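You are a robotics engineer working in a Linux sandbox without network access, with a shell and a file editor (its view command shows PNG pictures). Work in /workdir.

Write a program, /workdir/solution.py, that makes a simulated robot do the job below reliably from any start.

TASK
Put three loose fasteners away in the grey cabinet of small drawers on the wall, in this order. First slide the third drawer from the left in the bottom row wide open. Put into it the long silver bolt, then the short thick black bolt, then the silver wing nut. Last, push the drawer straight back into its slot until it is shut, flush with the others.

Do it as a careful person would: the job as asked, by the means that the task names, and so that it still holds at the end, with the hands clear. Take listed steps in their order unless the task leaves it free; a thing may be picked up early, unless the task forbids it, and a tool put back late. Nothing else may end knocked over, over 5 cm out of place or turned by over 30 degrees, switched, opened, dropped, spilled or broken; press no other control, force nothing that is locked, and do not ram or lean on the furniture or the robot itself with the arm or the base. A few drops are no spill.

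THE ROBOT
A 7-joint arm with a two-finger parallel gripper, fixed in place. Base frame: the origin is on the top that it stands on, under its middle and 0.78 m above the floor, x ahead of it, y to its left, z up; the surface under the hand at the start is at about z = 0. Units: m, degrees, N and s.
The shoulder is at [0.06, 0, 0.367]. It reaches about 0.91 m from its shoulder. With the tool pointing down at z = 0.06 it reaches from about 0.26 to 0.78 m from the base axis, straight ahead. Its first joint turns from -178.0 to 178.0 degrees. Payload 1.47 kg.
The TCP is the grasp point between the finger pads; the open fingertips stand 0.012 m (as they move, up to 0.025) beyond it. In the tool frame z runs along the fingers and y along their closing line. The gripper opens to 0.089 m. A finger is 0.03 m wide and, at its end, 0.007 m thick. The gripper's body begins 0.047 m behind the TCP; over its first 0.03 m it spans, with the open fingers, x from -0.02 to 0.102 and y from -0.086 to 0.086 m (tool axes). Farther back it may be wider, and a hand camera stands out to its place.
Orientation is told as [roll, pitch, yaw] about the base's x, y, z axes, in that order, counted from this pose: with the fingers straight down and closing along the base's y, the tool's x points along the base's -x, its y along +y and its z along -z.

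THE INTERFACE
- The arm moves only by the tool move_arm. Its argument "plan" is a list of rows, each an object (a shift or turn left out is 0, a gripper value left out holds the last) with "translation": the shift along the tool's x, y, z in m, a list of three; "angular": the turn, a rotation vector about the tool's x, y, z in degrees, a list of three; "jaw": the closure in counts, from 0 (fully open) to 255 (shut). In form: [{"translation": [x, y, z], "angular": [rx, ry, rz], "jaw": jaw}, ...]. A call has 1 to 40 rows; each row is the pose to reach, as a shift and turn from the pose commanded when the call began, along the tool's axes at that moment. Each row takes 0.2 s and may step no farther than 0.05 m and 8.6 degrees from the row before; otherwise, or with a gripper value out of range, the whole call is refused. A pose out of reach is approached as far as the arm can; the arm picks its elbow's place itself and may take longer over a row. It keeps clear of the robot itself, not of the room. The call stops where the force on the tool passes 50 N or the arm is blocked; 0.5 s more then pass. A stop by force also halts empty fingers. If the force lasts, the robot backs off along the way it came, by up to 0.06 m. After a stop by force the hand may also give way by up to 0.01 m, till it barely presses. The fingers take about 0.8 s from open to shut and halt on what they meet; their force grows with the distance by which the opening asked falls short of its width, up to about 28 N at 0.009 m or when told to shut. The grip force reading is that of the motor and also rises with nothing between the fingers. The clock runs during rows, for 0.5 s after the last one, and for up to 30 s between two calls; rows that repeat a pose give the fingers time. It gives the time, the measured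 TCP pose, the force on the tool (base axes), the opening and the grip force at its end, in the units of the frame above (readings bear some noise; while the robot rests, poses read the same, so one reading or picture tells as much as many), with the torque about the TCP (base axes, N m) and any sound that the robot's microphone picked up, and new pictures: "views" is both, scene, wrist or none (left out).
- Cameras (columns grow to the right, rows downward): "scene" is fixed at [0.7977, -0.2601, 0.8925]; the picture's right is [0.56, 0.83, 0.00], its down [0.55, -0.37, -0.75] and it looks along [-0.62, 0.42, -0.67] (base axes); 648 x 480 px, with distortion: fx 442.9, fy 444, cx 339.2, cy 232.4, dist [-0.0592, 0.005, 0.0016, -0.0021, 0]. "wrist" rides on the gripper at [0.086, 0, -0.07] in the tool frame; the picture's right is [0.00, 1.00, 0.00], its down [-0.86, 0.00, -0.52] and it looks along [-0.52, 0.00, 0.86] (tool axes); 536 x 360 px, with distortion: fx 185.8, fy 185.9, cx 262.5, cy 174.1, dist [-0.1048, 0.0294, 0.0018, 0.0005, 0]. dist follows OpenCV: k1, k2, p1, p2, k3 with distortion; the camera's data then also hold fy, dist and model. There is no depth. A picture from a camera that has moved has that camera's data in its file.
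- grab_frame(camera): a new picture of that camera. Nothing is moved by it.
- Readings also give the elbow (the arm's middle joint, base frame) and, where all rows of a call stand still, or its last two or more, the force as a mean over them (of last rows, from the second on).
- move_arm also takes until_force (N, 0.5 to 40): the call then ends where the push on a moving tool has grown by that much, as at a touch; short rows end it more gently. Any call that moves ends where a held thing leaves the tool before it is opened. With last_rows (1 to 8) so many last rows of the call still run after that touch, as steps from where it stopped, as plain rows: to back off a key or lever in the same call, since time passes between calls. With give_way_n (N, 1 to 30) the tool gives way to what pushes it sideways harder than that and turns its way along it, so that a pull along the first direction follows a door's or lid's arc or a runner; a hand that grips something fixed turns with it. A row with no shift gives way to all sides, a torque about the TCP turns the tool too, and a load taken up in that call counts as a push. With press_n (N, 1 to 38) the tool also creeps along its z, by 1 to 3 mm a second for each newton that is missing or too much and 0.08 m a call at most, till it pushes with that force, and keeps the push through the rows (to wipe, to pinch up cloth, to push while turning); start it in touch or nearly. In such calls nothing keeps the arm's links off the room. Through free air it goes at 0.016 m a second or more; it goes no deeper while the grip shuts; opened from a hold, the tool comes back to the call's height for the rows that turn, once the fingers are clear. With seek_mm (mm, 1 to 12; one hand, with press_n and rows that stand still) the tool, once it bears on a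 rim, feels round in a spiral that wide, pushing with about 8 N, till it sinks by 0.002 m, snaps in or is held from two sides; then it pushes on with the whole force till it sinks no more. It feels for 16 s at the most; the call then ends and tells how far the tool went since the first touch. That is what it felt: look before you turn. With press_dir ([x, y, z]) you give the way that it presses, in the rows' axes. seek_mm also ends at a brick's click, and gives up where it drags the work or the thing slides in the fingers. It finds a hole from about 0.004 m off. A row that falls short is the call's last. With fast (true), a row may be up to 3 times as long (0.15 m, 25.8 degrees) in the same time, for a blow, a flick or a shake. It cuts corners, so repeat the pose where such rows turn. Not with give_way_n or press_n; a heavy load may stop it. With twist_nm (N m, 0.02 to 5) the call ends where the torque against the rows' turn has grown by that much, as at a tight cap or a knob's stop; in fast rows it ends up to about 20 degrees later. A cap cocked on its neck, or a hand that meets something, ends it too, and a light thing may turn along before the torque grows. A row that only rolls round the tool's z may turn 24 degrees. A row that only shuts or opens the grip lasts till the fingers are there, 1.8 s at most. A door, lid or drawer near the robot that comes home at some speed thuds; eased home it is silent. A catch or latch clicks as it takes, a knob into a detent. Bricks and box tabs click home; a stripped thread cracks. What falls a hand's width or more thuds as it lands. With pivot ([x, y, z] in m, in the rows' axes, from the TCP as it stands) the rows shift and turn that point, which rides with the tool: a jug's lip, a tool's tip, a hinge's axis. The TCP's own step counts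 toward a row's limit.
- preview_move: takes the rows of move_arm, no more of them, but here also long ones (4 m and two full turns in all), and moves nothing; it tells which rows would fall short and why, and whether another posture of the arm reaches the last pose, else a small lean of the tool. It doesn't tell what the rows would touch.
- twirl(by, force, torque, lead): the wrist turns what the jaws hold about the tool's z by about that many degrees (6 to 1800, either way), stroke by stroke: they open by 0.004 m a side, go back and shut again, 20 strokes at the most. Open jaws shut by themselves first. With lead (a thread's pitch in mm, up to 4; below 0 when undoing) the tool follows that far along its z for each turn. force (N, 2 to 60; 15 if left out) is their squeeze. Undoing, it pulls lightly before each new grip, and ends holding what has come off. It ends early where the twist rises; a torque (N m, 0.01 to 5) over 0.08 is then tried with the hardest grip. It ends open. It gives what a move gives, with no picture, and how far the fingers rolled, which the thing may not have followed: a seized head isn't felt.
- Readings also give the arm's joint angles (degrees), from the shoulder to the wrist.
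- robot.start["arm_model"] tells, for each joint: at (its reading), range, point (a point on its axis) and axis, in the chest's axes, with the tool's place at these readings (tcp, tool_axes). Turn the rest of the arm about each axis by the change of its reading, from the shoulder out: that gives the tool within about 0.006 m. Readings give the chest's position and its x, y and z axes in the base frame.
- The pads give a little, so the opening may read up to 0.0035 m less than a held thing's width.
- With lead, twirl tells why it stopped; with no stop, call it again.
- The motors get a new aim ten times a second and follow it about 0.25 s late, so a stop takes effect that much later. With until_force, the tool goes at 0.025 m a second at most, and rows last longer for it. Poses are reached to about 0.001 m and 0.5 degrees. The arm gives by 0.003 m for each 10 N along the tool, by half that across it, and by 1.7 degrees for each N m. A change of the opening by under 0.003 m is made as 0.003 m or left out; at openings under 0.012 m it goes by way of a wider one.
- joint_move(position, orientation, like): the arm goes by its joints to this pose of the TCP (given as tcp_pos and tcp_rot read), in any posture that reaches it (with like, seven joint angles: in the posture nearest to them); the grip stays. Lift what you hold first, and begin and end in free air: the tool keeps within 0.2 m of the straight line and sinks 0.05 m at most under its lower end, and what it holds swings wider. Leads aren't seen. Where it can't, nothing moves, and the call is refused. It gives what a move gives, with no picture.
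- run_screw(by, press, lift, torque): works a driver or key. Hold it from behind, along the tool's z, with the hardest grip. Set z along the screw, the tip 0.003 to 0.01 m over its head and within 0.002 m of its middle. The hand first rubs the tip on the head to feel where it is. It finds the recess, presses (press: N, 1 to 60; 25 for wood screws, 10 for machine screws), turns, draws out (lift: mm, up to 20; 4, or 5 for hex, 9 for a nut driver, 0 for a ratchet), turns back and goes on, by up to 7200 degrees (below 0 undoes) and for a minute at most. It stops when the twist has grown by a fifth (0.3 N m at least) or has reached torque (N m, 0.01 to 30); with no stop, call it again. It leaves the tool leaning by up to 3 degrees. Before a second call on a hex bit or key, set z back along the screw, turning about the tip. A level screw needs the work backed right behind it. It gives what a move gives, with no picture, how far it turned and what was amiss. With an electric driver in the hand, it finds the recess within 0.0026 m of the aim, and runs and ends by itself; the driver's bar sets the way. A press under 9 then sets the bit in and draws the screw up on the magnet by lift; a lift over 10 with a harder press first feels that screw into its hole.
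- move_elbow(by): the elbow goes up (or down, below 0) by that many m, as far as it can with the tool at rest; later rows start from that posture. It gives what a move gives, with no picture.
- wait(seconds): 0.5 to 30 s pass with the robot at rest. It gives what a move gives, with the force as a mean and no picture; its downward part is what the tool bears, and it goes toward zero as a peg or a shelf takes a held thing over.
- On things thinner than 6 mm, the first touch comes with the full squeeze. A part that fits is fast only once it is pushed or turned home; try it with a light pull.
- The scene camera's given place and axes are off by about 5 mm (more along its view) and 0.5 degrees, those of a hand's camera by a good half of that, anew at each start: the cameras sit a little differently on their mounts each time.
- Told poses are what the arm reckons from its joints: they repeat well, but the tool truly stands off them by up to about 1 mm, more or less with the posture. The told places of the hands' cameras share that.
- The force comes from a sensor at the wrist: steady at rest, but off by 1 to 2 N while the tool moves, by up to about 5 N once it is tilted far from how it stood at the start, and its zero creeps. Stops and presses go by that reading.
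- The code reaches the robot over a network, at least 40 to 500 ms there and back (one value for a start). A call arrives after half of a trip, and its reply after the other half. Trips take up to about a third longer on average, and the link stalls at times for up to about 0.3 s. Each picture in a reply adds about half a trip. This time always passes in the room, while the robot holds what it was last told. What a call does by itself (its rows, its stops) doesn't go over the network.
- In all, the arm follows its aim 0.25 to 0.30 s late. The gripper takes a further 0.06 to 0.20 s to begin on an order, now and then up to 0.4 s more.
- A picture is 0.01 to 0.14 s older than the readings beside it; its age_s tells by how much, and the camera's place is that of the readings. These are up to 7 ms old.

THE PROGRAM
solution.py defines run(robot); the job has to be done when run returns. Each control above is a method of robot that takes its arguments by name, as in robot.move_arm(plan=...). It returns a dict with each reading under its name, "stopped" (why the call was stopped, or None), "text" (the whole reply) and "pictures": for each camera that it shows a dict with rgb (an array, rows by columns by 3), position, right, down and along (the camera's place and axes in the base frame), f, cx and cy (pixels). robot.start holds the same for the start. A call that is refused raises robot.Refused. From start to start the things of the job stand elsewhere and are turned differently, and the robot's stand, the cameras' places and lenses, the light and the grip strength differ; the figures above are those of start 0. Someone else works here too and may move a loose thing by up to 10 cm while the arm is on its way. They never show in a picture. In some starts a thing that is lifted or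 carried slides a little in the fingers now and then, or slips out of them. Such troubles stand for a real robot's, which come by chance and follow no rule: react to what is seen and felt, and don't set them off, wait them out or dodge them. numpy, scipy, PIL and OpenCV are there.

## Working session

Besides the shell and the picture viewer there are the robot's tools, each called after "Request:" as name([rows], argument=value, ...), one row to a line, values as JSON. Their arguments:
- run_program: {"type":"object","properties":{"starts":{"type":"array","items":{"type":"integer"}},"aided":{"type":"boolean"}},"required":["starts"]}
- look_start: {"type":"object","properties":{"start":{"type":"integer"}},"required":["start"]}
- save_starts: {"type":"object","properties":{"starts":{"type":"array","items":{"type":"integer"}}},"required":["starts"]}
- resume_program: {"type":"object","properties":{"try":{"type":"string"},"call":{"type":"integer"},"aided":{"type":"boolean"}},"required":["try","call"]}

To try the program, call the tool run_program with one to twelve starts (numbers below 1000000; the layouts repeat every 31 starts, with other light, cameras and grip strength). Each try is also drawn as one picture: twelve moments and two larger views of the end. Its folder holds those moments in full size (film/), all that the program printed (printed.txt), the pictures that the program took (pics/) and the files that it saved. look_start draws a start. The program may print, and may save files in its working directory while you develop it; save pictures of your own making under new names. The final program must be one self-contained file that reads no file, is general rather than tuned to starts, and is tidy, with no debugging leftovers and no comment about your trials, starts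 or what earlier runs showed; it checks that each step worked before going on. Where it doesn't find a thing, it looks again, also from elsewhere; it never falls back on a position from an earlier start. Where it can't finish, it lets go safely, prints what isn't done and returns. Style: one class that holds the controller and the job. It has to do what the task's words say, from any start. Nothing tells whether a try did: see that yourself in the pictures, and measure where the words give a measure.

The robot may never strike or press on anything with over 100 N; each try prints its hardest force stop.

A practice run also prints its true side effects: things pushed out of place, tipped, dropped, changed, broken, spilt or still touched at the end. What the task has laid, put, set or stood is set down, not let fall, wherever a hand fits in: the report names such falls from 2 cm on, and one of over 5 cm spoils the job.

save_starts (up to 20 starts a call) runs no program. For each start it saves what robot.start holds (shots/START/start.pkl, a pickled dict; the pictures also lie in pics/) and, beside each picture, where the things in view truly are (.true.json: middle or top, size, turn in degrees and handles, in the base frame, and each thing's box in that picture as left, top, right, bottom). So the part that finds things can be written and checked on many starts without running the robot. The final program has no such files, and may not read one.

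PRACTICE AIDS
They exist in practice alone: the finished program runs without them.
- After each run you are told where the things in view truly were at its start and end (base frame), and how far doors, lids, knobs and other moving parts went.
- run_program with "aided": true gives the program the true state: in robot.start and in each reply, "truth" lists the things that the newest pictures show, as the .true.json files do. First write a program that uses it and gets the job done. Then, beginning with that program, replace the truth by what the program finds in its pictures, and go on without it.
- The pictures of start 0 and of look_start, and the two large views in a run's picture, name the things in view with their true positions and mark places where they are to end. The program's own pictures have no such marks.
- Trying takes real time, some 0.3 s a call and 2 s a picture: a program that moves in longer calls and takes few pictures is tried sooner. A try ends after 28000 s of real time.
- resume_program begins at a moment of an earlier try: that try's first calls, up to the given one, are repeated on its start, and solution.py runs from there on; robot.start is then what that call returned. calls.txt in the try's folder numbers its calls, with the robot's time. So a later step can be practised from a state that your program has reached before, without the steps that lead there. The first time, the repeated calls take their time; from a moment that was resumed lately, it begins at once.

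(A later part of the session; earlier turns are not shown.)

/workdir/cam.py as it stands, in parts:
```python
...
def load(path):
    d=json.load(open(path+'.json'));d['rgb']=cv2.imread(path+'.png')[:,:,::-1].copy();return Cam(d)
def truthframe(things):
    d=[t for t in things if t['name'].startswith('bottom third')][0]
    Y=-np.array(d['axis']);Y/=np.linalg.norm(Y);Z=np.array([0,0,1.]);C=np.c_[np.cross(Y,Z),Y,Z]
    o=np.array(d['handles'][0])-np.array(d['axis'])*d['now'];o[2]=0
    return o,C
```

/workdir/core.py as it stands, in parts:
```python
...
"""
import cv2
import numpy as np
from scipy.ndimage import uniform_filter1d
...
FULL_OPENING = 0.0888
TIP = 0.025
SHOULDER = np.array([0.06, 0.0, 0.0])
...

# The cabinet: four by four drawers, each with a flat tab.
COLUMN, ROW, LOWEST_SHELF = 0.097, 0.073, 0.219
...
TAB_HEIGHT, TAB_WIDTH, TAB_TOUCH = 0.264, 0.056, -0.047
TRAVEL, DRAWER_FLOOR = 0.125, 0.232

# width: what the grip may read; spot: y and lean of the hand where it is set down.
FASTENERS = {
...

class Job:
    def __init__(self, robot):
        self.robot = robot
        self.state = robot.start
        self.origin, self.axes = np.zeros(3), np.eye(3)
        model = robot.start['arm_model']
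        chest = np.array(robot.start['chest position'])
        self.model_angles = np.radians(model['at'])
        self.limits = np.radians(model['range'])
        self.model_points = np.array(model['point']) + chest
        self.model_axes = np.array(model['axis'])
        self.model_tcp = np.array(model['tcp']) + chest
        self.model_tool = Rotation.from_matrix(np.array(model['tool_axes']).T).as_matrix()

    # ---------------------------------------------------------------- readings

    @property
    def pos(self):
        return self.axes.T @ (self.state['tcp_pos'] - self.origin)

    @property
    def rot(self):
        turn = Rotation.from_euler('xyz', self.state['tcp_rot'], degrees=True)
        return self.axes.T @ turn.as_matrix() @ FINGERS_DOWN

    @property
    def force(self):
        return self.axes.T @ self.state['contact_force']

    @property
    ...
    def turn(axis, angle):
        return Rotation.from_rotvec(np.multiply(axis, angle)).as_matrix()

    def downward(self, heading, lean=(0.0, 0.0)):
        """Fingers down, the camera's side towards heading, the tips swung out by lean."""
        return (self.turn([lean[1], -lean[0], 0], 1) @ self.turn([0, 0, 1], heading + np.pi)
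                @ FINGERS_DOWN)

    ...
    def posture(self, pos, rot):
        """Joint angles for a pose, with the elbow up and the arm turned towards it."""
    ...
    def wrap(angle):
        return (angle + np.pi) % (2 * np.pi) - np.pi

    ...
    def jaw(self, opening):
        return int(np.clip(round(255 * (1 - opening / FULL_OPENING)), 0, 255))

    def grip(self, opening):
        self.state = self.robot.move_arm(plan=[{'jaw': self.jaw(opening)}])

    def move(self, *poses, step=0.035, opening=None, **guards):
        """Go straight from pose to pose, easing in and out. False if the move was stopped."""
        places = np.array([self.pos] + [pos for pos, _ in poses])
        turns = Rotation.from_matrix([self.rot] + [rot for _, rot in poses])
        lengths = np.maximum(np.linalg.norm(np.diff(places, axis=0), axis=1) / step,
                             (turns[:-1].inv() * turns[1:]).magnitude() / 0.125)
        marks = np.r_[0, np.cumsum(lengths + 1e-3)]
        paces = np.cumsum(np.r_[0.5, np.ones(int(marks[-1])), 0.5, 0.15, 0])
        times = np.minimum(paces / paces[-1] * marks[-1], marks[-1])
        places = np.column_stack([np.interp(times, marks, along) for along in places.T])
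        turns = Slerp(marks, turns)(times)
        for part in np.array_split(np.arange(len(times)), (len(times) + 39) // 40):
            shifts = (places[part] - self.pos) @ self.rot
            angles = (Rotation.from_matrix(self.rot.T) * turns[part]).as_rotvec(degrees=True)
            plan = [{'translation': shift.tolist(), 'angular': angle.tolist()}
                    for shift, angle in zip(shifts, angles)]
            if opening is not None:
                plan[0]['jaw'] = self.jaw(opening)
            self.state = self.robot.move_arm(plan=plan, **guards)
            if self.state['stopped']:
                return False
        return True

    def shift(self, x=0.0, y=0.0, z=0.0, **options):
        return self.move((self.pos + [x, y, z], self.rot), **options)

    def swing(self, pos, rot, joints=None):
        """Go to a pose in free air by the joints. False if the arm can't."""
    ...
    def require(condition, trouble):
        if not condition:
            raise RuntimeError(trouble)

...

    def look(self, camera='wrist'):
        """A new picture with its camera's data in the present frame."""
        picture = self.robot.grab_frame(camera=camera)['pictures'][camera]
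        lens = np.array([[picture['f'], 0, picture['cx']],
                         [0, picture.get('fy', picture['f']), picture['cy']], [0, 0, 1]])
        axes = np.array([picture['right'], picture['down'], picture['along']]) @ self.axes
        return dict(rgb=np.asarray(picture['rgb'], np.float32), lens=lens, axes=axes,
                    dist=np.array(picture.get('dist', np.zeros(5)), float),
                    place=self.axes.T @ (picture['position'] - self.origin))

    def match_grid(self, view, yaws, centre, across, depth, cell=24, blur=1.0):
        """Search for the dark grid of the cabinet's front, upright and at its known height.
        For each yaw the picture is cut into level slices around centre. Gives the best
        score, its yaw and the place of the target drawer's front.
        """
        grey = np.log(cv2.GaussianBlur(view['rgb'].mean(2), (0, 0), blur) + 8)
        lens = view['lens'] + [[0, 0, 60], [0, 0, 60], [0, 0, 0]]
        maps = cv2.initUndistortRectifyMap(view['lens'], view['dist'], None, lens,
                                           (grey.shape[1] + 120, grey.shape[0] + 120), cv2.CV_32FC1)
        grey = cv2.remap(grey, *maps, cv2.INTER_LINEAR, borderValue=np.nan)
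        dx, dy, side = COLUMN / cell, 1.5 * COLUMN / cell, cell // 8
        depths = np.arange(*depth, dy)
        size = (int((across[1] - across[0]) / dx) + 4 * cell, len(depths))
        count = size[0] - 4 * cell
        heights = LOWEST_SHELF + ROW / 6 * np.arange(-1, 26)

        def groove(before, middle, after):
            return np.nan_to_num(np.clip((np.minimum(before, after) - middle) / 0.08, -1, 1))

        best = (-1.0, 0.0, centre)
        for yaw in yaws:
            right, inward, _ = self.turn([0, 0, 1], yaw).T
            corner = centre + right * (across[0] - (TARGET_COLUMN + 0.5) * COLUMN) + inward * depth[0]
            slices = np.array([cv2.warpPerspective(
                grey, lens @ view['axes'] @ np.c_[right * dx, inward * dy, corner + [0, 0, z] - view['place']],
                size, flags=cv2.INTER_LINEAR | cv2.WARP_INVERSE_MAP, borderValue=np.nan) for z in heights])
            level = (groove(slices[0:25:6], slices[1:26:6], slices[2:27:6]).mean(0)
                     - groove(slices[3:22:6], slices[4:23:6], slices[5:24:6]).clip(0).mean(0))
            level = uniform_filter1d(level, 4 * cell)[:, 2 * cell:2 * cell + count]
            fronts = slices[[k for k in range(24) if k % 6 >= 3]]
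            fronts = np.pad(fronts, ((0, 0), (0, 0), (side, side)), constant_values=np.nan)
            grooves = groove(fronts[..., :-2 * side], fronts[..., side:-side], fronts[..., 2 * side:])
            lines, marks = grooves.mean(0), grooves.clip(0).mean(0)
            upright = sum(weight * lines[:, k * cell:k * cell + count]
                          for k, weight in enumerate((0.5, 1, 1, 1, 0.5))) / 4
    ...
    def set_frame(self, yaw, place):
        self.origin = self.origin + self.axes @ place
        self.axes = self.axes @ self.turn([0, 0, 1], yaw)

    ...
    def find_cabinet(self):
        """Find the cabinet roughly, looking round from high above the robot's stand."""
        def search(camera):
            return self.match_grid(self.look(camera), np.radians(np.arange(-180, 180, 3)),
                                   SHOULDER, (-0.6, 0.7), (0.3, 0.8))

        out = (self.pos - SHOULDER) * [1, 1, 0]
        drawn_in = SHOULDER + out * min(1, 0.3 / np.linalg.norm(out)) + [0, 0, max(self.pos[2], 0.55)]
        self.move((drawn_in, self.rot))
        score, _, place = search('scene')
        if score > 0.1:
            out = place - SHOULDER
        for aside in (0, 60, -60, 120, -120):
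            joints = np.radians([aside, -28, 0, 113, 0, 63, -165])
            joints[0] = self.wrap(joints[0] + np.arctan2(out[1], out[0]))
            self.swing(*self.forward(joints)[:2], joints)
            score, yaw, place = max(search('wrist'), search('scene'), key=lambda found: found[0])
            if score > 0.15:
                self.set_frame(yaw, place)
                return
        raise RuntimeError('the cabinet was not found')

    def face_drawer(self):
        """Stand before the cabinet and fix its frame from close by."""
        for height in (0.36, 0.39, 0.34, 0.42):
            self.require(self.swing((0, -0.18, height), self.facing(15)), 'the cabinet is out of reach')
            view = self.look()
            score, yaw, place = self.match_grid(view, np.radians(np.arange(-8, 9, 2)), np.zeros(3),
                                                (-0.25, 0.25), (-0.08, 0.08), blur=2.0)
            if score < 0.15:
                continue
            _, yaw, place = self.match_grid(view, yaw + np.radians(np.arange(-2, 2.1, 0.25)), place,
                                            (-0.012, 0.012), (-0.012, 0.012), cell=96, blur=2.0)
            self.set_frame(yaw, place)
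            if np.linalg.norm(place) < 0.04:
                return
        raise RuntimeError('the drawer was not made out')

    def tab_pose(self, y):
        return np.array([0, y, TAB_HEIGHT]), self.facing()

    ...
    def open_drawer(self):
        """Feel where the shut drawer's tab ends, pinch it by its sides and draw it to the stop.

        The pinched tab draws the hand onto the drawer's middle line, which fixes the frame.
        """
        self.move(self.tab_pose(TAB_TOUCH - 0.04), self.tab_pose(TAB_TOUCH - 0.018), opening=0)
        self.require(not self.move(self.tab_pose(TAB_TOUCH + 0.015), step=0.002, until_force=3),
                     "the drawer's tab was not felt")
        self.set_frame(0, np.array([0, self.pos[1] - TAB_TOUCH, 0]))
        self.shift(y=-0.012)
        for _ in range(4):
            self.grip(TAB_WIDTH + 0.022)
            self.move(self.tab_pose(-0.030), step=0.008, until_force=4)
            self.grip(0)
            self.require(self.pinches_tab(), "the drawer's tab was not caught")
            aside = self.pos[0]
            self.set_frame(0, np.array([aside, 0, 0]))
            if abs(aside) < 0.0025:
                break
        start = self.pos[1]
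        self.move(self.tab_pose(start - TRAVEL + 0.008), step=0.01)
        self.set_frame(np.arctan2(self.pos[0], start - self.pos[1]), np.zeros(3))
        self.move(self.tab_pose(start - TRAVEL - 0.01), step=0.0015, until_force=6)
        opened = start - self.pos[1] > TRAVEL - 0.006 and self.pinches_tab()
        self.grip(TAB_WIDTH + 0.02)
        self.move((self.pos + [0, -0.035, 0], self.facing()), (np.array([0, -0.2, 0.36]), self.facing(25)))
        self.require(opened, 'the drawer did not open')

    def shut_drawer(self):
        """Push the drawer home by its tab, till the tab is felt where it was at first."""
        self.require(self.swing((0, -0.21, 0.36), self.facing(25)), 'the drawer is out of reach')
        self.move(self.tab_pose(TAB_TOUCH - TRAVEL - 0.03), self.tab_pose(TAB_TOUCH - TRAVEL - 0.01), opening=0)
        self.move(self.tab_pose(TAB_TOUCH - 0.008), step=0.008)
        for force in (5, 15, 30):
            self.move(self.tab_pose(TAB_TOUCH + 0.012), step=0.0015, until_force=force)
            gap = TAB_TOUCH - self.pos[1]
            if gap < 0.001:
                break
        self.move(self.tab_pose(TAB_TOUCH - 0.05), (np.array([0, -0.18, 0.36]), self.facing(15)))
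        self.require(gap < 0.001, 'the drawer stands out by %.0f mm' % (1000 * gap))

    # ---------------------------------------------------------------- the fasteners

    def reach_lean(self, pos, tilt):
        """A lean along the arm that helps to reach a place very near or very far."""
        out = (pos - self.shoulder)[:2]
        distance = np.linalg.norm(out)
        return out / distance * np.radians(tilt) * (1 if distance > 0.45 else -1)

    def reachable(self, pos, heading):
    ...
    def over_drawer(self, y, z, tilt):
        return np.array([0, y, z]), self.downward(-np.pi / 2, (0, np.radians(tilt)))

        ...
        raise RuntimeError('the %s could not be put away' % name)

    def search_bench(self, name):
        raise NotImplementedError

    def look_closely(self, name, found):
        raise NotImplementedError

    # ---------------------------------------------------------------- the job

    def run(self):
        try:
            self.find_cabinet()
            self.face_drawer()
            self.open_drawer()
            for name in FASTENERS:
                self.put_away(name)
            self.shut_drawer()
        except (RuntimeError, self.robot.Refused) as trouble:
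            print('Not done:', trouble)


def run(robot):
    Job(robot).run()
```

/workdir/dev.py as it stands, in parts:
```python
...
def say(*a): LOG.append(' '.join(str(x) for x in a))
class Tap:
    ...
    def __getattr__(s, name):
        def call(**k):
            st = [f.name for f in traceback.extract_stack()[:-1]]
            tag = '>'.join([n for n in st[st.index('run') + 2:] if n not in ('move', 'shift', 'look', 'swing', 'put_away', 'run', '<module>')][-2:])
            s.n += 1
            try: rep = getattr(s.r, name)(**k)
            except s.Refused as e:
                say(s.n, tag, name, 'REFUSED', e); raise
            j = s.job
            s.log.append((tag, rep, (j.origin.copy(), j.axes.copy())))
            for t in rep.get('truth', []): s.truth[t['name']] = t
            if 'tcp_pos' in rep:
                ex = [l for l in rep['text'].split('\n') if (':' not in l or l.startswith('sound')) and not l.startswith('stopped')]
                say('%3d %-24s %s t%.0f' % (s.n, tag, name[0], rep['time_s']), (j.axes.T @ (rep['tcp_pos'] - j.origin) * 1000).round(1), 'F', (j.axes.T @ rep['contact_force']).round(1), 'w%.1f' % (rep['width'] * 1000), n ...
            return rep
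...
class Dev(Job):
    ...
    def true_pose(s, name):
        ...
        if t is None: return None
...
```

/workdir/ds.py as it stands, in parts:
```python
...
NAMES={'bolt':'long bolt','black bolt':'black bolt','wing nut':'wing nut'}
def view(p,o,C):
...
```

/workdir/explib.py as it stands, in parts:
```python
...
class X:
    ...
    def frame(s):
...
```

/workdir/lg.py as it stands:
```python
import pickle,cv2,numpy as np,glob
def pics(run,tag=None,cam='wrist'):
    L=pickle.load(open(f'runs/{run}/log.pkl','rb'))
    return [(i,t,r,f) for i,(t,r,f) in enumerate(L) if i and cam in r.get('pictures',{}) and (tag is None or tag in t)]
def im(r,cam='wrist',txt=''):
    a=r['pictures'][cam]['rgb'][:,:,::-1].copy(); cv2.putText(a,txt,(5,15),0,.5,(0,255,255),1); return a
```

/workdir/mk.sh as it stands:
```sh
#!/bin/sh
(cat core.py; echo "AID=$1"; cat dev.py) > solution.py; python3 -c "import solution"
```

View /workdir/v/a.png

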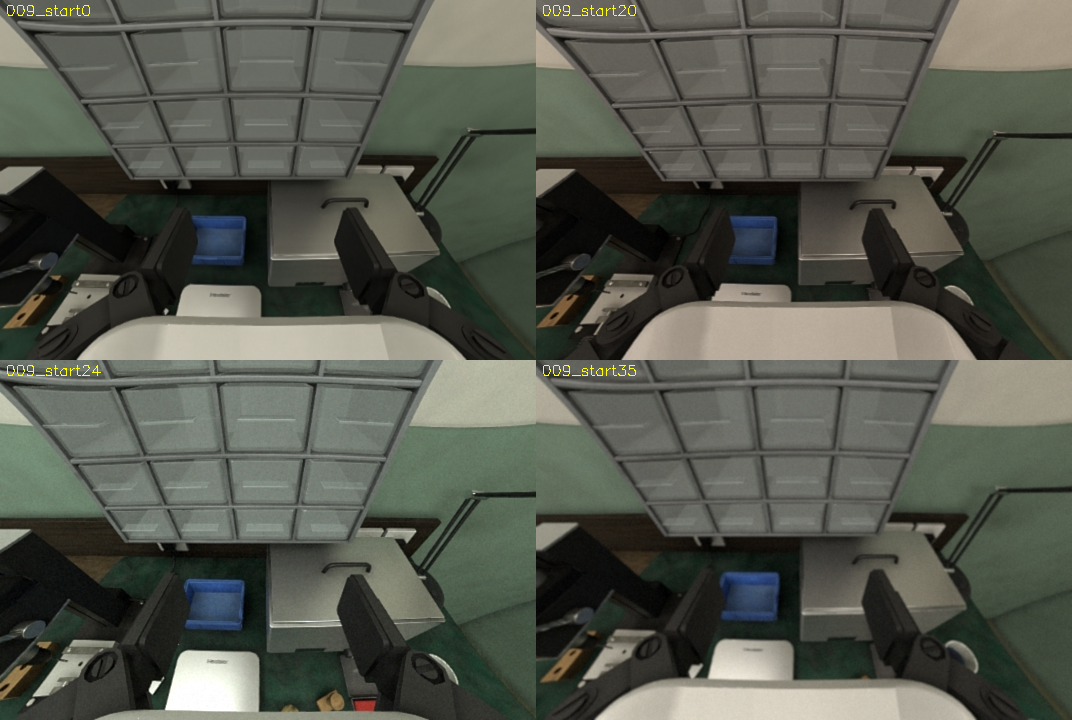

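```bash
cd /workdir && cat > t18.py <<'E'
from lg import *
from ds import view
from cam import truthframe
import core,sys
j=core.Job.__new__(core.Job)
for run in sorted(glob.glob('runs/00[89]*')):
    L=pickle.load(open(run+'/log.pkl','rb'))
    for i,t,r,f in pics(run[5:],'face_drawer'):
        try: o,C=truthframe(r['truth'])
        except Exception: continue
        o=o+C[:,1]*.013
        v=view(r['pictures']['wrist'],o,C); rgb=v['rgb']; s=''
        for er,bl in ((1,2),(3,1.5),(5,1.2),(5,2),(7,1.5)):
            v['rgb']=cv2.erode(rgb,np.ones((er,er)))
            sc,yaw,p=j.match_grid(v,np.radians(np.arange(-8,8.1,1)),np.zeros(3),(-.25,.25),(-.08,.08),cell=48,blur=bl)
            s+=' | %.2f %4.0f %4.0f %2.0f'%(sc,p[0]*1e3,p[1]*1e3,np.degrees(yaw))
        print(run[9:].ljust(8),s)
E
python3 t18.py
```

```text
start18   | 0.40   -2    8  1 | 0.40    0    8  2 | 0.38    0   11  2 | 0.37    0    8  2 | 0.34   -2    8  1
start22   | 0.37   -3    2 -1 | 0.39   -3    2 -1 | 0.39   -1    2  1 | 0.39   -3   -1 -1 | 0.39   -1   -1  0
start0    | 0.38    5    5  1 | 0.42    1    5  0 | 0.41    3    5  1 | 0.41    3    2  1 | 0.41    1    2  1
start1    | 0.35    0    8  2 | 0.38    0    8  2 | 0.38    0    5  1 | 0.39    0    5  1 | 0.38    0    8  2
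start20   | 0.34   -1    2  0 | 0.36   -1    2  0 | 0.30   -1    2  0 | 0.31   -1    2  0 | 0.26    1   -1  0
start24   | 0.08   96    0 -1 | 0.13    1    2  1 | 0.11    1    2  0 | 0.13   -4    5  1 | 0.13   -4    8  2
start24   | 0.20   -2   11  3 | 0.28    1    2  0 | 0.31   -1   -1  0 | 0.31   -1   -1  0 | 0.30   -1   -1  0
start25   | 0.28   -3   -1  1 | 0.39   -3    2  0 | 0.40   -6   -4 -1 | 0.39   -1   -1  1 | 0.40   -6   -4 -1
start25   | 0.31   -1   -1  1 | 0.44   -3    2  1 | 0.45   -2    2  2 | 0.46   -3   -1  1 | 0.46   -3   -4  0
start3    | 0.25    3    5  0 | 0.36    0    5  1 | 0.36    1    2  0 | 0.37    1    2  0 | 0.34    3    2  1
start35   | 0.38   -5    5  0 | 0.40   -8    5  0 | 0.40   -4    8  1 | 0.40   -8    2  0 | 0.40   -6    5  1
start6    | 0.29    1   -1  0 | 0.34    1   -1  0 | 0.29    2  -10 -2 | 0.29    3   -1  1 | 0.20    3   -1  2
```

```bash
cd /workdir && cat > t18.py <<'E'
from lg import *
from ds import view
from cam import truthframe
import core,sys
j=core.Job.__new__(core.Job)
for run in sorted(glob.glob('runs/00[89]*')):
    L=pickle.load(open(run+'/log.pkl','rb'))
    for i,t,r,f in pics(run[5:],'face_drawer'):
        try: o,C=truthframe(r['truth'])
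        except Exception: continue
        o=o+C[:,1]*.013
        v=view(r['pictures']['wrist'],o,C); rgb=v['rgb']; s=''; pl=v['place'].copy()
        v['rgb']=cv2.erode(rgb,np.ones((3,3)))
        for dz in (-.008,-.004,0,.004,.008):
            v['place']=pl+[0,0,dz]
            sc,yaw,p=j.match_grid(v,np.radians(np.arange(-8,8.1,1)),np.zeros(3),(-.25,.25),(-.08,.08),cell=48,blur=1.5)
            s+=' | %.2f %4.0f %4.0f %2.0f'%(sc,p[0]*1e3,p[1]*1e3,np.degrees(yaw))
        print(run[9:].ljust(8),s,pl.round(3))
E
python3 t18.py
```

```text
start18   | 0.33   -1   -1  0 | 0.37   -4    5  1 | 0.40    0    8  2 | 0.14   -2   11  1 | 0.09   -6   23  1 [-0.003 -0.224  0.46 ]
start22   | 0.18    6  -13 -1 | 0.37    1    2  0 | 0.39   -3    2 -1 | 0.43   -3    8  0 | 0.16   -3   11 -1 [-0.013 -0.206  0.46 ]
start0    | 0.31    3   -4  0 | 0.31    1    2  0 | 0.42    1    5  0 | 0.27    2    8  1 | 0.12   -2   17  2 [-0.002 -0.225  0.46 ]
start1    | 0.19    8  -10 -1 | 0.34   -2    5  1 | 0.38    0    8  2 | 0.33    2   14  2 | 0.13   -4   20  2 [-0.003 -0.225  0.46 ]
start20   | 0.07   11  -16  0 | 0.09   10  -13 -1 | 0.36   -1    2  0 | 0.31    0    5  1 | 0.43   -1    8  0 [ 0.005 -0.22   0.46 ]
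start24   | 0.35    1   -7  0 | 0.42   -1   -1  0 | 0.13    1    2  1 | 0.11   -4   11  1 | -0.02 -177  -25  0 [-0.004 -0.221  0.461]
start24   | 0.39    1   -7  1 | 0.44   -1   -4  0 | 0.28    1    2  0 | 0.07   -1    5  0 | 0.03 -187  -16  0 [-0.003 -0.221  0.49 ]
start25   | 0.25   -3   -7  1 | 0.36   -3   -1  0 | 0.39   -3    2  0 | 0.34   -5    5 -1 | 0.12   -2   11  1 [-0.084 -0.22   0.461]
start25   | 0.26   -1   -7  1 | 0.41   -3   -1  1 | 0.44   -3    2  1 | 0.47   -4    5  1 | 0.25   -5    8 -1 [-0.001 -0.228  0.49 ]
start3    | 0.01   10  -13 -1 | 0.21    3   -1  1 | 0.36    0    5  1 | 0.41   -2    8  1 | 0.43    4   14  2 [ 0.005 -0.221  0.46 ]
start35   | 0.28   -3   -4  0 | 0.35   -8    2  0 | 0.40   -8    5  0 | 0.27   -5   11  0 | 0.12   -8   17  2 [-0.003 -0.232  0.46 ]
start6    | 0.01 -180  -13 -7 | 0.08  -84  -20 -4 | 0.34    1   -1  0 | 0.33    0    5  1 | 0.42    0   11  1 [ 0.028 -0.251  0.46 ]
```

```bash
cd /workdir && cat > t19.py <<'E'
import pickle,numpy as np,json,glob,cv2
from cam import truthframe
np.set_printoptions(suppress=True,linewidth=200,precision=0)
L=[];J={}
for s in range(31):
    T={}
    for k in (s,s+31):
      for f in glob.glob(f'shots/{k}/pics/*.true.json'):
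        j=json.load(open(f)); j=j if isinstance(j,list) else j['things']
        for t in j: T.setdefault(t['name'],t)
    try: o,C=truthframe(list(T.values()))
    except Exception: print('no frame',s); continue
    o=o+C[:,1]*.013
    for n,t in T.items():
        if 'centre' not in t: continue
        p=C.T@(t['centre']-o)
        if n in('bolt','black bolt','wing nut'): L.append((s,n,p*1e3,t['yaw']-np.degrees(np.arctan2(C[1,0],C[0,0]))))
        elif p[1]<-.2: J.setdefault(n,[]).append((p*1e3,np.array(t.get('size',[0]))*1e3))
for n,v in J.items(): print(n,len(v),v[0][0],np.std([a for a,b in v],0),v[0][1])
for l in sorted(L,key=lambda l:np.linalg.norm(l[2][:2]-[344,-310]))[:6]: print(l,np.linalg.norm(l[2][:2]-[344,-310]).round())
for l in sorted(L,key=lambda l:-l[2][1])[:6]: print(l)
d=[(np.linalg.norm(a[2]-b[2]).round(),a[0],a[1],b[1]) for a in L for b in L if a[0]==b[0] and a[1]<b[1]]
print(sorted(d)[:5])
E
python3 t19.py
```

```text
(21, 'wing nut', array([ 308., -430.,   10.]), np.float64(46.0)) 125.0
(26, 'wing nut', array([ 296., -448.,   10.]), np.float64(-49.0)) 146.0
(3, 'wing nut', array([ 365., -465.,   10.]), np.float64(7.0)) 156.0
(17, 'wing nut', array([ 220., -421.,   10.]), np.float64(3.0)) 166.0
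(26, 'black bolt', array([ 195., -396.,    8.]), np.float64(-106.0)) 172.0
(28, 'black bolt', array([ 245., -479.,    8.]), np.float64(-125.0)) 196.0
(11, 'black bolt', array([  76., -375.,    8.]), np.float64(136.0))
(16, 'wing nut', array([   1., -392.,   10.]), np.float64(33.0))
(26, 'black bolt', array([ 195., -396.,    8.]), np.float64(-106.0))
(8, 'bolt', array([-150., -399.,    9.]), np.float64(158.0))
(0, 'bolt', array([  87., -409.,    9.]), np.float64(-149.0))
(27, 'bolt', array([  11., -412.,    9.]), np.float64(-64.0))
[(np.float64(62.0), 18, 'black bolt', 'wing nut'), (np.float64(67.0), 13, 'black bolt', 'bolt'), (np.float64(67.0), 27, 'black bolt', 'bolt'), (np.float64(74.0), 6, 'bolt', 'wing nut'), (np.float64(75.0), 10, 'black bolt', 'bolt')]
```

```bash
cd /workdir && cp core.py core_v1.py && cat > edit1.py <<'E'
s=open('core.py').read()
def rep(a,b):
    global s
    assert s.count(a)==1,(s.count(a),a)
    s=s.replace(a,b)
def between(a,b,new):
    global s
    i=s.index(a); j=s.index(b,i); s=s[:i]+new+s[j:]
rep('import cv2\n','from itertools import islice, product\n\nimport cv2\n')
between('STAND = ','# The cabinet: four','''PLATE = np.array([[-0.135, -0.135, 0.1], [0.14, -0.135, 0.1], [0.14, 0.205, 0.1], [-0.135, 0.205, 0.1]])
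HAND_BOXES = np.array([[[-0.02, -0.056, -0.075], [0.02, 0.056, -0.02]],
                       [[-0.04, -0.045, -0.2], [0.04, 0.045, -0.047]],
                       [[-0.057, -0.02, -0.13], [0.108, 0.02, -0.06]]])
TILTS = (0, 4, 8, 12, 17, 23, 30)

''')
between('# width: what','class Job','''# The clear front strip of the bench (x, y from and to) and places from which it is seen.
CLEAR_STRIP = np.array([[-0.35, -0.64], [0.48, -0.35]])
SURVEYS = ((0.08, -0.49, 0.25), (0.26, -0.47, 0.2), (-0.08, -0.47, 0.2), (0.08, -0.41, 0.22))
LYING = 0.008

# rods: from, to, radius and corners along the fastener's heading (mm); span: the widest grip
# that is still good; spot: y and lean of the hand where it is set down in the drawer.
FASTENERS = {
    'long bolt': dict(rods=((-29, -22, 8, 6), (-22, 29, 4.3, 10)), span=0.016, spot=(-0.046, 16)),
    'black bolt': dict(rods=((-16, 0, 9.5, 6), (0, 16, 5.7, 10)), span=0.034, spot=(-0.097, 2)),
    'wing nut': dict(rods=(), span=0.026, spot=(-0.075, 8)),
}
WING = ((5, 2), (5, 8), (12, 18), (17, 19), (19, 15), (17, 10))


''')
rep('''        self.origin, self.axes = np.zeros(3), np.eye(3)
''','''        self.origin, self.axes = np.zeros(3), np.eye(3)
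        self.contents = None
        self.doubtful = []
''')
rep('''    @property
    def force(self):
        return self.axes.T @ self.state['contact_force']

''','')
rep('''    @property
    def shoulder(self):''','''    @property
    def holding(self):
        return self.width > 0.003 and self.state['gripper_force'] > 8

    @property
    def shoulder(self):''')
between('    def move(self','    def shift','''    def rows(self, places, turns):
        angles = (Rotation.from_matrix(self.rot.T) * turns).as_rotvec(degrees=True)
        return [{'translation': shift.tolist(), 'angular': angle.tolist()}
                for shift, angle in zip((places - self.pos) @ self.rot, angles)]

    def move(self, *poses, step=0.035, opening=None, **guards):
        """Go straight from pose to pose, easing in and out. False if stopped or short."""
        places = np.array([self.pos] + [pos for pos, _ in poses])
        turns = Rotation.from_matrix([self.rot] + [rot for _, rot in poses])
        lengths = np.maximum(np.linalg.norm(np.diff(places, axis=0), axis=1) / step,
                             (turns[:-1].inv() * turns[1:]).magnitude() / 0.125)
        marks = np.r_[0, np.cumsum(lengths + 1e-3)]
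        paces = np.cumsum(np.r_[0.5, np.ones(int(marks[-1])), 0.5, 0.15, 0])
        times = np.minimum(paces / paces[-1] * marks[-1], marks[-1])
        places = np.column_stack([np.interp(times, marks, along) for along in places.T])
        turns = Slerp(marks, turns)(times)
        for part in np.array_split(np.arange(len(times)), (len(times) + 39) // 40):
            plan = self.rows(places[part], turns[part])
            if opening is not None:
                plan[0]['jaw'] = self.jaw(opening)
            self.state = self.robot.move_arm(plan=plan, **guards)
            if self.state['stopped'] or np.linalg.norm(self.pos - places[part[-1]]) > 0.01:
                return False
        return True

    def touch(self, *poses, step=0.002, force=3):
        """Go slowly through the poses till something is felt. False if nothing was."""
        self.move(*poses, step=step, until_force=force)
        return bool(self.state['stopped'])

    def in_reach(self, *poses, opening):
        plan = self.rows(np.array([pos for pos, _ in poses]), Rotation.from_matrix([rot for _, rot in poses]))
        plan[0]['jaw'] = self.jaw(opening)
        return 'every row is in reach' in self.robot.preview_move(plan=plan)['text']

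''')
between('    def look(self','        dx, dy, side','''    def look(self, camera='wrist', hide_fingers=False):
        """A new picture, freed of distortion, with its camera's data in the present frame."""
        picture = self.robot.grab_frame(camera=camera)['pictures'][camera]
        rgb, cx, cy = np.array(picture['rgb'], np.float32), picture['cx'], picture['cy']
        if hide_fingers:
            rows, columns = np.indices(rgb.shape[:2])
            rgb[rows > cy + np.where(abs(columns - cx) < 42, 115, 26)] = np.nan
        lens = np.array([[picture['f'], 0, cx], [0, picture.get('fy', picture['f']), cy], [0, 0, 1]])
        padded = lens + [[0, 0, 60], [0, 0, 60], [0, 0, 0]]
        maps = cv2.initUndistortRectifyMap(lens, np.array(picture.get('dist', np.zeros(5)), float), None, padded,
                                           (rgb.shape[1] + 120, rgb.shape[0] + 120), cv2.CV_32FC1)
        axes = np.array([picture['right'], picture['down'], picture['along']]) @ self.axes
        return dict(rgb=cv2.remap(rgb, *maps, cv2.INTER_CUBIC, borderValue=[np.nan] * 3).clip(0, 255),
                    matrix=padded @ axes, place=self.axes.T @ (picture['position'] - self.origin))

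    @staticmethod
    def level_view(view, image, corner, column_step, row_step, size):
        """What the picture shows on a level plane; nan where it shows nothing."""
        plane = view['matrix'] @ np.c_[column_step, row_step, corner - view['place']]
        return cv2.warpPerspective(image, plane, size, flags=cv2.INTER_LINEAR | cv2.WARP_INVERSE_MAP,
                                   borderValue=[np.nan] * 3)

    def top_view(self, view, corner, size):
        """A level patch as seen from above, one pixel to a millimetre."""
        return self.level_view(view, view['rgb'], corner, [0.001, 0, 0], [0, 0.001, 0], size)

    def match_grid(self, view, yaws, centre, across, depth, cell=24, thicken=1):
        """Search for the dark grid of the cabinet's front, upright and near its known height.

        For each yaw the picture is cut into level slices around centre. Gives the best
        score, its yaw and the place of the target drawer's front.
        """
        grey = cv2.erode(view['rgb'].mean(2), np.ones((thicken, thicken)))
        grey = np.log(cv2.GaussianBlur(grey, (0, 0), 0.75 + 0.25 * thicken) + 8)
''')
rep('for yaw in yaws:','for yaw, rise in product(yaws, (-0.004, 0, 0.004)):')
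between('            slices = np.array([cv2','            level = (groove','''            slices = np.array([self.level_view(view, grey, corner + [0, 0, z + rise], right * dx, inward * dy, size)
                               for z in heights])
''')
between('        out = (self.pos - SHOULDER)','        score, _, place = search','''        self.shift(z=max(0, 0.6 - self.pos[2]))
''')
between('        if score > 0.1:','            self.swing(*self.forward','''        guesses = [np.degrees(np.arctan2(place[1], place[0] - SHOULDER[0]))] if score > 0.1 else []
        for azimuth in [*np.clip(guesses, -90, 100), 45, -10, 95, -60, 20, 70, -35]:
            joints = np.radians([azimuth, -28, 0, 113, 0, 63, -165])
''')
between('            view = self.look()\n            score','            self.set_frame(yaw, place)\n            if np','''            score, yaw, place = self.match_grid(self.look(), np.radians(np.arange(-8, 9)), np.zeros(3),
                                                (-0.25, 0.25), (-0.08, 0.08), cell=48, thicken=3)
            if score < 0.2:
                continue
''')
rep('''        self.require(not self.move(self.tab_pose(TAB_TOUCH + 0.015), step=0.002, until_force=3),
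                     "the drawer's tab was not felt")''','''        self.require(self.touch(self.tab_pose(TAB_TOUCH + 0.018)), "the drawer's tab was not felt")''')
rep('self.move(self.tab_pose(TAB_TOUCH - 0.04), self.tab_pose(TAB_TOUCH - 0.018), opening=0)','self.move(self.tab_pose(TAB_TOUCH - 0.045), self.tab_pose(TAB_TOUCH - 0.022), opening=0)')
rep('self.move(self.tab_pose(-0.030), step=0.008, until_force=4)','self.touch(self.tab_pose(-0.030), step=0.008, force=4)')
rep('self.move(self.tab_pose(start - TRAVEL - 0.01), step=0.0015, until_force=6)','self.touch(self.tab_pose(start - TRAVEL - 0.01), step=0.0015, force=6)')
rep('self.move(self.tab_pose(TAB_TOUCH + 0.012), step=0.0015, until_force=force)','self.touch(self.tab_pose(TAB_TOUCH + 0.012), step=0.0015, force=force)')
between('    # ---------------------------------------------------------------- the fasteners','    # ---------------------------------------------------------------- the job','''    def over_drawer(self, y=-0.24, z=0.345, tilt=8):
        return np.array([0, y, z]), self.downward(-np.pi / 2, (0, np.radians(tilt)))

    def drawer_gain(self):
        """Look into the open drawer; gives the area that changed since the last look (mm2)."""
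        self.move(self.over_drawer(-0.082), opening=FULL_OPENING)
        floor = self.top_view(self.look(), np.array([-0.032, -0.118, DRAWER_FLOOR + LYING]), (64, 118))
        floor = np.log(cv2.GaussianBlur(floor.mean(2), (0, 0), 1.2) + 8)
        change = floor - (floor if self.contents is None else self.contents)
        self.contents = floor
        self.move(self.over_drawer())
        return np.sum(abs(change - np.nanmedian(change)) > 0.2)

    # ---------------------------------------------------------------- seeing the fasteners

    @staticmethod
    def solids(name):
        """A lying fastener as convex solids (mm), each with how much it stands out."""
        def ring(radius, corners):
            angles = 2 * np.pi / corners * np.arange(corners)
            return radius * np.c_[np.cos(angles), np.sin(angles)]

        if name != 'wing nut':
            return [([[x, y, 8 + z] for x in ends for y, z in ring(radius, corners)], 1)
                    for *ends, radius, corners in FASTENERS[name]['rods']]
        wings = [([[side * x, y, z] for x, z in WING for y in (-1.1, 1.1)], 0.6) for side in (1, -1)]
        return wings + [([[x, y, z] for z in (low, 8) for x, y in ring(radius, 12)], shade)
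                        for low, radius, shade in ((0, 6.2, 0.5), (8, 6.2, 1), (8, 2.8, 0.1))]

    def silhouette(self, name, heading, eye):
        """A fastener in a top view taken from eye (mm from it), and a mask with a margin."""
        shape, mask = np.zeros((2, 85, 85), np.uint8)
        for corners, shade in self.solids(name):
            corners = corners @ self.turn([0, 0, 1], heading).T
            seen = eye[:2] + (corners[:, :2] - eye[:2]) * (eye[2] - 1000 * LYING) / (eye[2] - corners[:, 2:])
            hull = cv2.convexHull(np.int32(np.round(16 * (seen + 42))))
            cv2.fillConvexPoly(shape, hull, int(255 * shade), shift=4)
            cv2.fillConvexPoly(mask, hull, 1, shift=4)
        return (cv2.GaussianBlur(np.float32(shape) / 255, (0, 0), np.linalg.norm(eye) / 230),
                np.float32(cv2.dilate(mask, cv2.getStructuringElement(cv2.MORPH_ELLIPSE, (17, 17)))))

    @staticmethod
    def relief(top, name):
        """How far each pixel of a top view stands out from the green bench as black or silver."""
        green = top[..., 1] > 1.15 * top[..., 0]
        bench = np.median(top[green], axis=0) if green.any() else np.full(3, 50, np.float32)
        red, green, blue = cv2.split(np.where(np.isnan(top), bench, top) / bench[1])
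        tint = 75 * red - 100 * green if name == 'black bolt' else 50 * np.sqrt(np.minimum(red, blue) + 0.2)
        smooth = cv2.GaussianBlur(tint, (0, 0), 2)
        return tint - np.maximum(*(cv2.morphologyEx(smooth, cv2.MORPH_OPEN, np.ones(size))
                                   for size in ((35, 35), (1, 81))))

    def fit(self, view, name, near):
        """Fit a fastener's silhouette near a place. Gives the score, place and heading."""
        top = self.top_view(view, near + [-0.1, -0.1, LYING], (201, 201))
        relief, top = self.relief(top, name)[40:-40, 40:-40], top[40:-40, 40:-40]

        def match(heading):
            shape, mask = self.silhouette(name, heading, 1000 * (view['place'] - near))
            scores = cv2.matchTemplate(relief, shape, cv2.TM_CCOEFF_NORMED, mask=mask)
            _, score, _, corner = cv2.minMaxLoc(np.nan_to_num(scores, posinf=0))
            return score, corner, heading, shape, mask

        best = max(map(match, np.radians(np.arange(0, 360, 12))), key=lambda found: found[0])
        score, (x, y), heading, shape, mask = max(map(match, best[2] + np.radians([-6, -3, 0, 3, 6])),
                                                  key=lambda found: found[0])
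        relief, top = relief[y:y + 85, x:x + 85], np.nan_to_num(top[y:y + 85, x:x + 85])
        inner, outer = shape > 0.6 * shape.max(), (mask > 0) & (shape < 0.05)
        colour, around = top[inner].mean(0) + 1, top[outer]
        contrast = relief[inner].mean() - relief[outer].mean()
        on_bench = np.mean(around[:, 1] > 1.15 * around[:, 0])
        shade = colour[1] / (np.median(around[:, 1]) + 1)
        suits = 0.92 < colour[1] / colour[0] < 1.38 and (shade < 0.82 if name == 'black bolt' else shade > 1.2)
        score *= suits * min(1, contrast / 15) * min(1, on_bench + 0.25)
        return score, near + np.array([x - 18, y - 18, 0]) / 1000, heading

    def spot(self, view, name, area):
        """The place and heading of a fastener that the picture shows within an area, or None."""
        corner, size = np.r_[area[0] - 0.05, 0], np.int32(1000 * (area[1] - area[0]) + 100)
        relief = self.relief(self.top_view(view, corner + [0, 0, LYING], tuple(size)), name)
        relief = cv2.GaussianBlur(relief, (0, 0), 4)
        peaks = (relief == cv2.dilate(relief, np.ones((31, 31)))) & (relief > 8)
        finds = []
        for row, column in sorted(np.argwhere(peaks[50:-50, 50:-50]) + 50, key=lambda at: -relief[tuple(at)])[:12]:
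            near = corner + [column / 1000, row / 1000, 0]
            score, place, heading = self.fit(view, name, near)
            if score > 0.6 and all(self.fit(view, other, near)[0] < score for other in FASTENERS if other != name):
                doubts = sum(np.linalg.norm(place - other) < 0.02 for other in self.doubtful)
                finds.append((score - 0.15 * doubts, place, heading))
        return max(finds, key=lambda found: found[0])[1:] if finds else None

    def search_bench(self, name):
        """Look over the bench, from one place after another, till the fastener is seen."""
        self.grip(FULL_OPENING)
        for place in 2 * SURVEYS:
            pose = self.reachable(np.array(place), -np.pi / 2)
            if pose and self.swing(*pose):
                found = self.spot(self.look(hide_fingers=True), name, CLEAR_STRIP)
                if found:
                    return found
        raise RuntimeError('the %s was not found' % name)

    def look_closely(self, name, place):
        area = np.clip(place[:2] + [[-0.12], [0.12]], *CLEAR_STRIP)
        return self.spot(self.look(hide_fingers=True), name, area)

    # ---------------------------------------------------------------- moving the fasteners

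    def leaning(self, pos, heading, tilt):
        """Fingers down, but leant along the arm to help with a place very near or very far."""
        out = (pos - self.shoulder)[:2]
        distance = np.linalg.norm(out)
        return self.downward(heading, out / distance * np.radians(tilt) * (1 if distance > 0.45 else -1))

    def easy(self, pos, rot):
        joints = self.posture(pos, rot)
        return joints is not None and 35 < np.degrees(joints[3]) < 176 and abs(joints[6]) < 2.9

    def reachable(self, pos, heading):
        """The most upright downward pose at pos that the arm reaches with ease, or None."""
        poses = ((pos, self.leaning(pos, heading, tilt)) for tilt in TILTS)
        return next((pose for pose in poses if self.easy(*pose)), None)

    def plate_clearance(self, pos, rot):
        """The gap between the hand and the rim of the plate that the robot stands on."""
        rim = np.linspace(PLATE, np.roll(PLATE, 1, axis=0), 60).reshape(-1, 3)
        rim = ((np.vstack([rim, rim - [0, 0, 0.02]]) - self.origin) @ self.axes - pos) @ rot
        return min(np.linalg.norm(rim - np.clip(rim, *box), axis=1).min() for box in HAND_BOXES)

    def grasps(self, name, place, heading):
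        """The hand's heading and pose for the ways to take a fastener, the best first."""
        options = []
        for flip, askew, tilt in product((0, 1), (0, 15, -15, 30, -30), TILTS):
            way = heading + flip * np.pi + np.radians(askew)
            rot = self.leaning(place, way, tilt)
            pos = place + [0, 0, LYING] - (TIP - 0.006) * rot[:, 2]
            if name == 'long bolt':
                pos += (0.008, 0.004)[flip] * np.array([np.cos(heading), np.sin(heading), 0])
            over_clutter = max(0, pos[1] + 0.11 * rot[1, 0] - CLEAR_STRIP[1, 1] + 0.02)
            cost = (tilt / 10 + 6 * abs(rot[2, 1]) + abs(askew) / 8 + 0.3 * np.sin(way) + 60 * over_clutter
                    + 800 * max(0, 0.014 - self.plate_clearance(pos, rot)))
            if np.trace(rot.T @ self.rot) > 2.8:
                cost -= 0.4
            options.append((cost, way, (pos, rot)))
        options.sort(key=lambda option: option[0])
        return ((way, pose) for _, way, pose in options if self.easy(*pose))

    def approach(self, name, opening):
        """Hover over a fastener, lined up with it. Gives the heading and pose to take it, or None."""
        found, hovering = self.search_bench(name), False
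        for _ in range(5):
            for way, (pos, rot) in islice(self.grasps(name, *found), 15):
                if hovering and np.linalg.norm((pos - self.pos)[:2]) < 0.025 and self.rot[:, 0] @ rot[:, 0] > 0.7:
                    if self.in_reach((pos - 0.035 * rot[:, 2], rot), (pos + 0.007 * rot[:, 2], rot), opening=opening):
                        return way, (pos, rot)
                    continue
                hover = self.reachable(pos + [0, 0, 0.1], way)
                if hover and self.swing(*hover):
                    break
            else:
                break
            place, hovering = found[0], True
            found = self.look_closely(name, place)
            if found is None:
                self.doubtful.append(place)
                break
        return None

    def pick(self, name, way, grasp, opening):
        """Feel down to the bench around a fastener, shut the fingers and lift. False if it isn't held."""
        pos, rot = grasp
        if self.move((pos - 0.035 * rot[:, 2], rot), opening=opening):
            self.touch((pos + 0.006 * rot[:, 2], rot), step=0.003)
        if self.pos[2] < pos[2] + 0.005:
            self.shift(z=1.2 * opening ** 2)
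            self.grip(0)
            if not (self.holding and self.width < FASTENERS[name]['span']):
                self.grip(opening)
        return self.lift(way, grasp) and self.holding

    def lift(self, way, grasp):
        pos, rot = grasp
        above = self.reachable(pos + [0, 0, 0.12], way) or self.reachable(pos + [0, 0, 0.1], way)
        return self.move((pos - 0.03 * rot[:, 2], rot), above, step=0.025)

    def carry(self, pos, rot):
        """Take the hand to a downward pose, round the stand and turning the way its wrist allows."""
        roll = self.posture(pos, rot)[6] - self.joints[6]
        heading = np.arctan2(self.rot[1, 0], self.rot[0, 0])
        sweep = self.wrap(np.arctan2(rot[1, 0], rot[0, 0]) - heading + roll) - roll
        start, lean = self.pos, self.rot[:2, 2]
        poses = []
        for part in (0.2, 0.4, 0.6, 0.8):
            place = start + (pos - start) * part
            out = (place - self.shoulder) * [1, 1, 0]
            place += out * max(0, 0.3 / np.linalg.norm(out) - 1)
            poses.append((place, self.downward(heading + sweep * part, lean + (rot[:2, 2] - lean) * part)))
        return self.move(*poses, (pos, rot))

    def set_down(self, y, tilt):
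        """Lower the held thing into the drawer and let go if it comes to bear low enough."""
        floor = DRAWER_FLOOR + TIP
        entry = self.over_drawer(-0.082, tilt=tilt)
        if not self.move(entry):
            return
        inside = self.over_drawer(np.clip(y, -0.09, -0.07), floor + 0.03, tilt)
        if not self.touch(inside, self.over_drawer(y, floor + 0.018, tilt), step=0.006):
            self.touch(self.over_drawer(y, floor - 0.006, tilt))
        if self.holding and self.pos[2] < floor + 0.025:
            self.grip(self.width + 0.0045)
        way_out = [(self.pos + [0, 0, 0.018], self.rot), inside] if self.pos[2] < floor + 0.025 else []
        self.move(*way_out, entry, step=0.012)

    def put_back(self, way, grasp):
        """Lay the held thing on the bench again, where it was taken."""
        pos, rot = grasp
        if self.pos[1] > -0.2:
            self.move(self.over_drawer())
        self.carry(*self.reachable(pos + [0, 0, 0.1], way))
        if self.move((pos - 0.045 * rot[:, 2], rot)):
            self.touch((pos + 0.006 * rot[:, 2], rot), step=0.003)
        self.grip(self.width + 0.012)
        self.lift(way, grasp)

    def put_away(self, name):
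        """Take a fastener to the drawer, anew after each mishap, till it is seen inside."""
        self.doubtful = []
        for attempt in range(10):
            opening = (0.044 if name == 'black bolt' else 0.036) + (0, 0, 0.01, -0.008)[attempt % 4]
            plan = self.approach(name, opening)
            if plan is None:
                continue
            if self.pick(name, *plan, opening) and self.carry(*self.over_drawer()):
                for y, tilt in (FASTENERS[name]['spot'], (-0.075, 8)):
                    if self.holding:
                        self.set_down(y, tilt)
            if self.holding:
                self.put_back(*plan)
            elif self.pos[1] > -0.2 and self.drawer_gain() > 30:
                return
        raise RuntimeError('the %s could not be put away' % name)

''')
rep('''            self.open_drawer()
''','''            self.open_drawer()
            self.require(self.swing(*self.over_drawer()), 'the drawer is out of reach')
            self.drawer_gain()
''')
open('core.py','w').write(s)

d=open('dev.py').read()
i=d.index('    if AID:'); j=d.index('def run(robot)')
d=d[:i]+'''    def truths(s):
        return [(n[:5], (s.axes.T @ (t['centre'] - s.origin) * 1000).round().astype(int).tolist(), round(t['yaw'] - np.degrees(np.arctan2(s.axes[1, 0], s.axes[0, 0]))), round(t['tilt'])) for n, t in s.robot.truth.items() if n in ('bolt', 'black bolt', 'wing nut')]
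    def drawer_gain(s):
        r = super().drawer_gain(); say('    GAIN', r, s.truths()); return r
    def fit(s, view, name, near):
        r = super().fit(view, name, near); s.fits.append((name[0], round(r[0], 2), (r[1][:2] * 1000).round().astype(int).tolist())); return r
    def spot(s, view, name, area):
        s.fits = []; t0 = time.process_time(); r = super().spot(view, name, area); t = s.true_pose(name); e = ''
        if r and t:
            d = (r[0] - t[0]) * 1000; k = 2 if name == 'wing nut' else 1
            e = 'err side %.1f along %.1f dh %.0f' % (d @ s.rot[:, 1], d @ s.rot[:, 0], np.degrees(s.wrap(k * (r[1] - t[1]))) / k)
        say('    SPOT', name, r and ((r[0][:2] * 1000).round(), round(np.degrees(r[1]))), e, len(s.fits), [f for f in s.fits if f[1] > .4], '%.1fs' % (time.process_time() - t0)); return r
    def in_reach(s, *a, **k):
        r = super().in_reach(*a, **k); say('    REACH', r, 'tilt %.0f' % np.degrees(np.arccos(-a[0][1][2, 2])), 'clear %.3f' % s.plate_clearance(*a[1])); return r
'''+d[j:]
d=d.replace("('move', 'shift',","('move', 'touch', 'shift',")
open('dev.py','w').write(d)
E
python3 edit1.py && ./mk.sh False && cat > t20.py <<'E'
from lg import *
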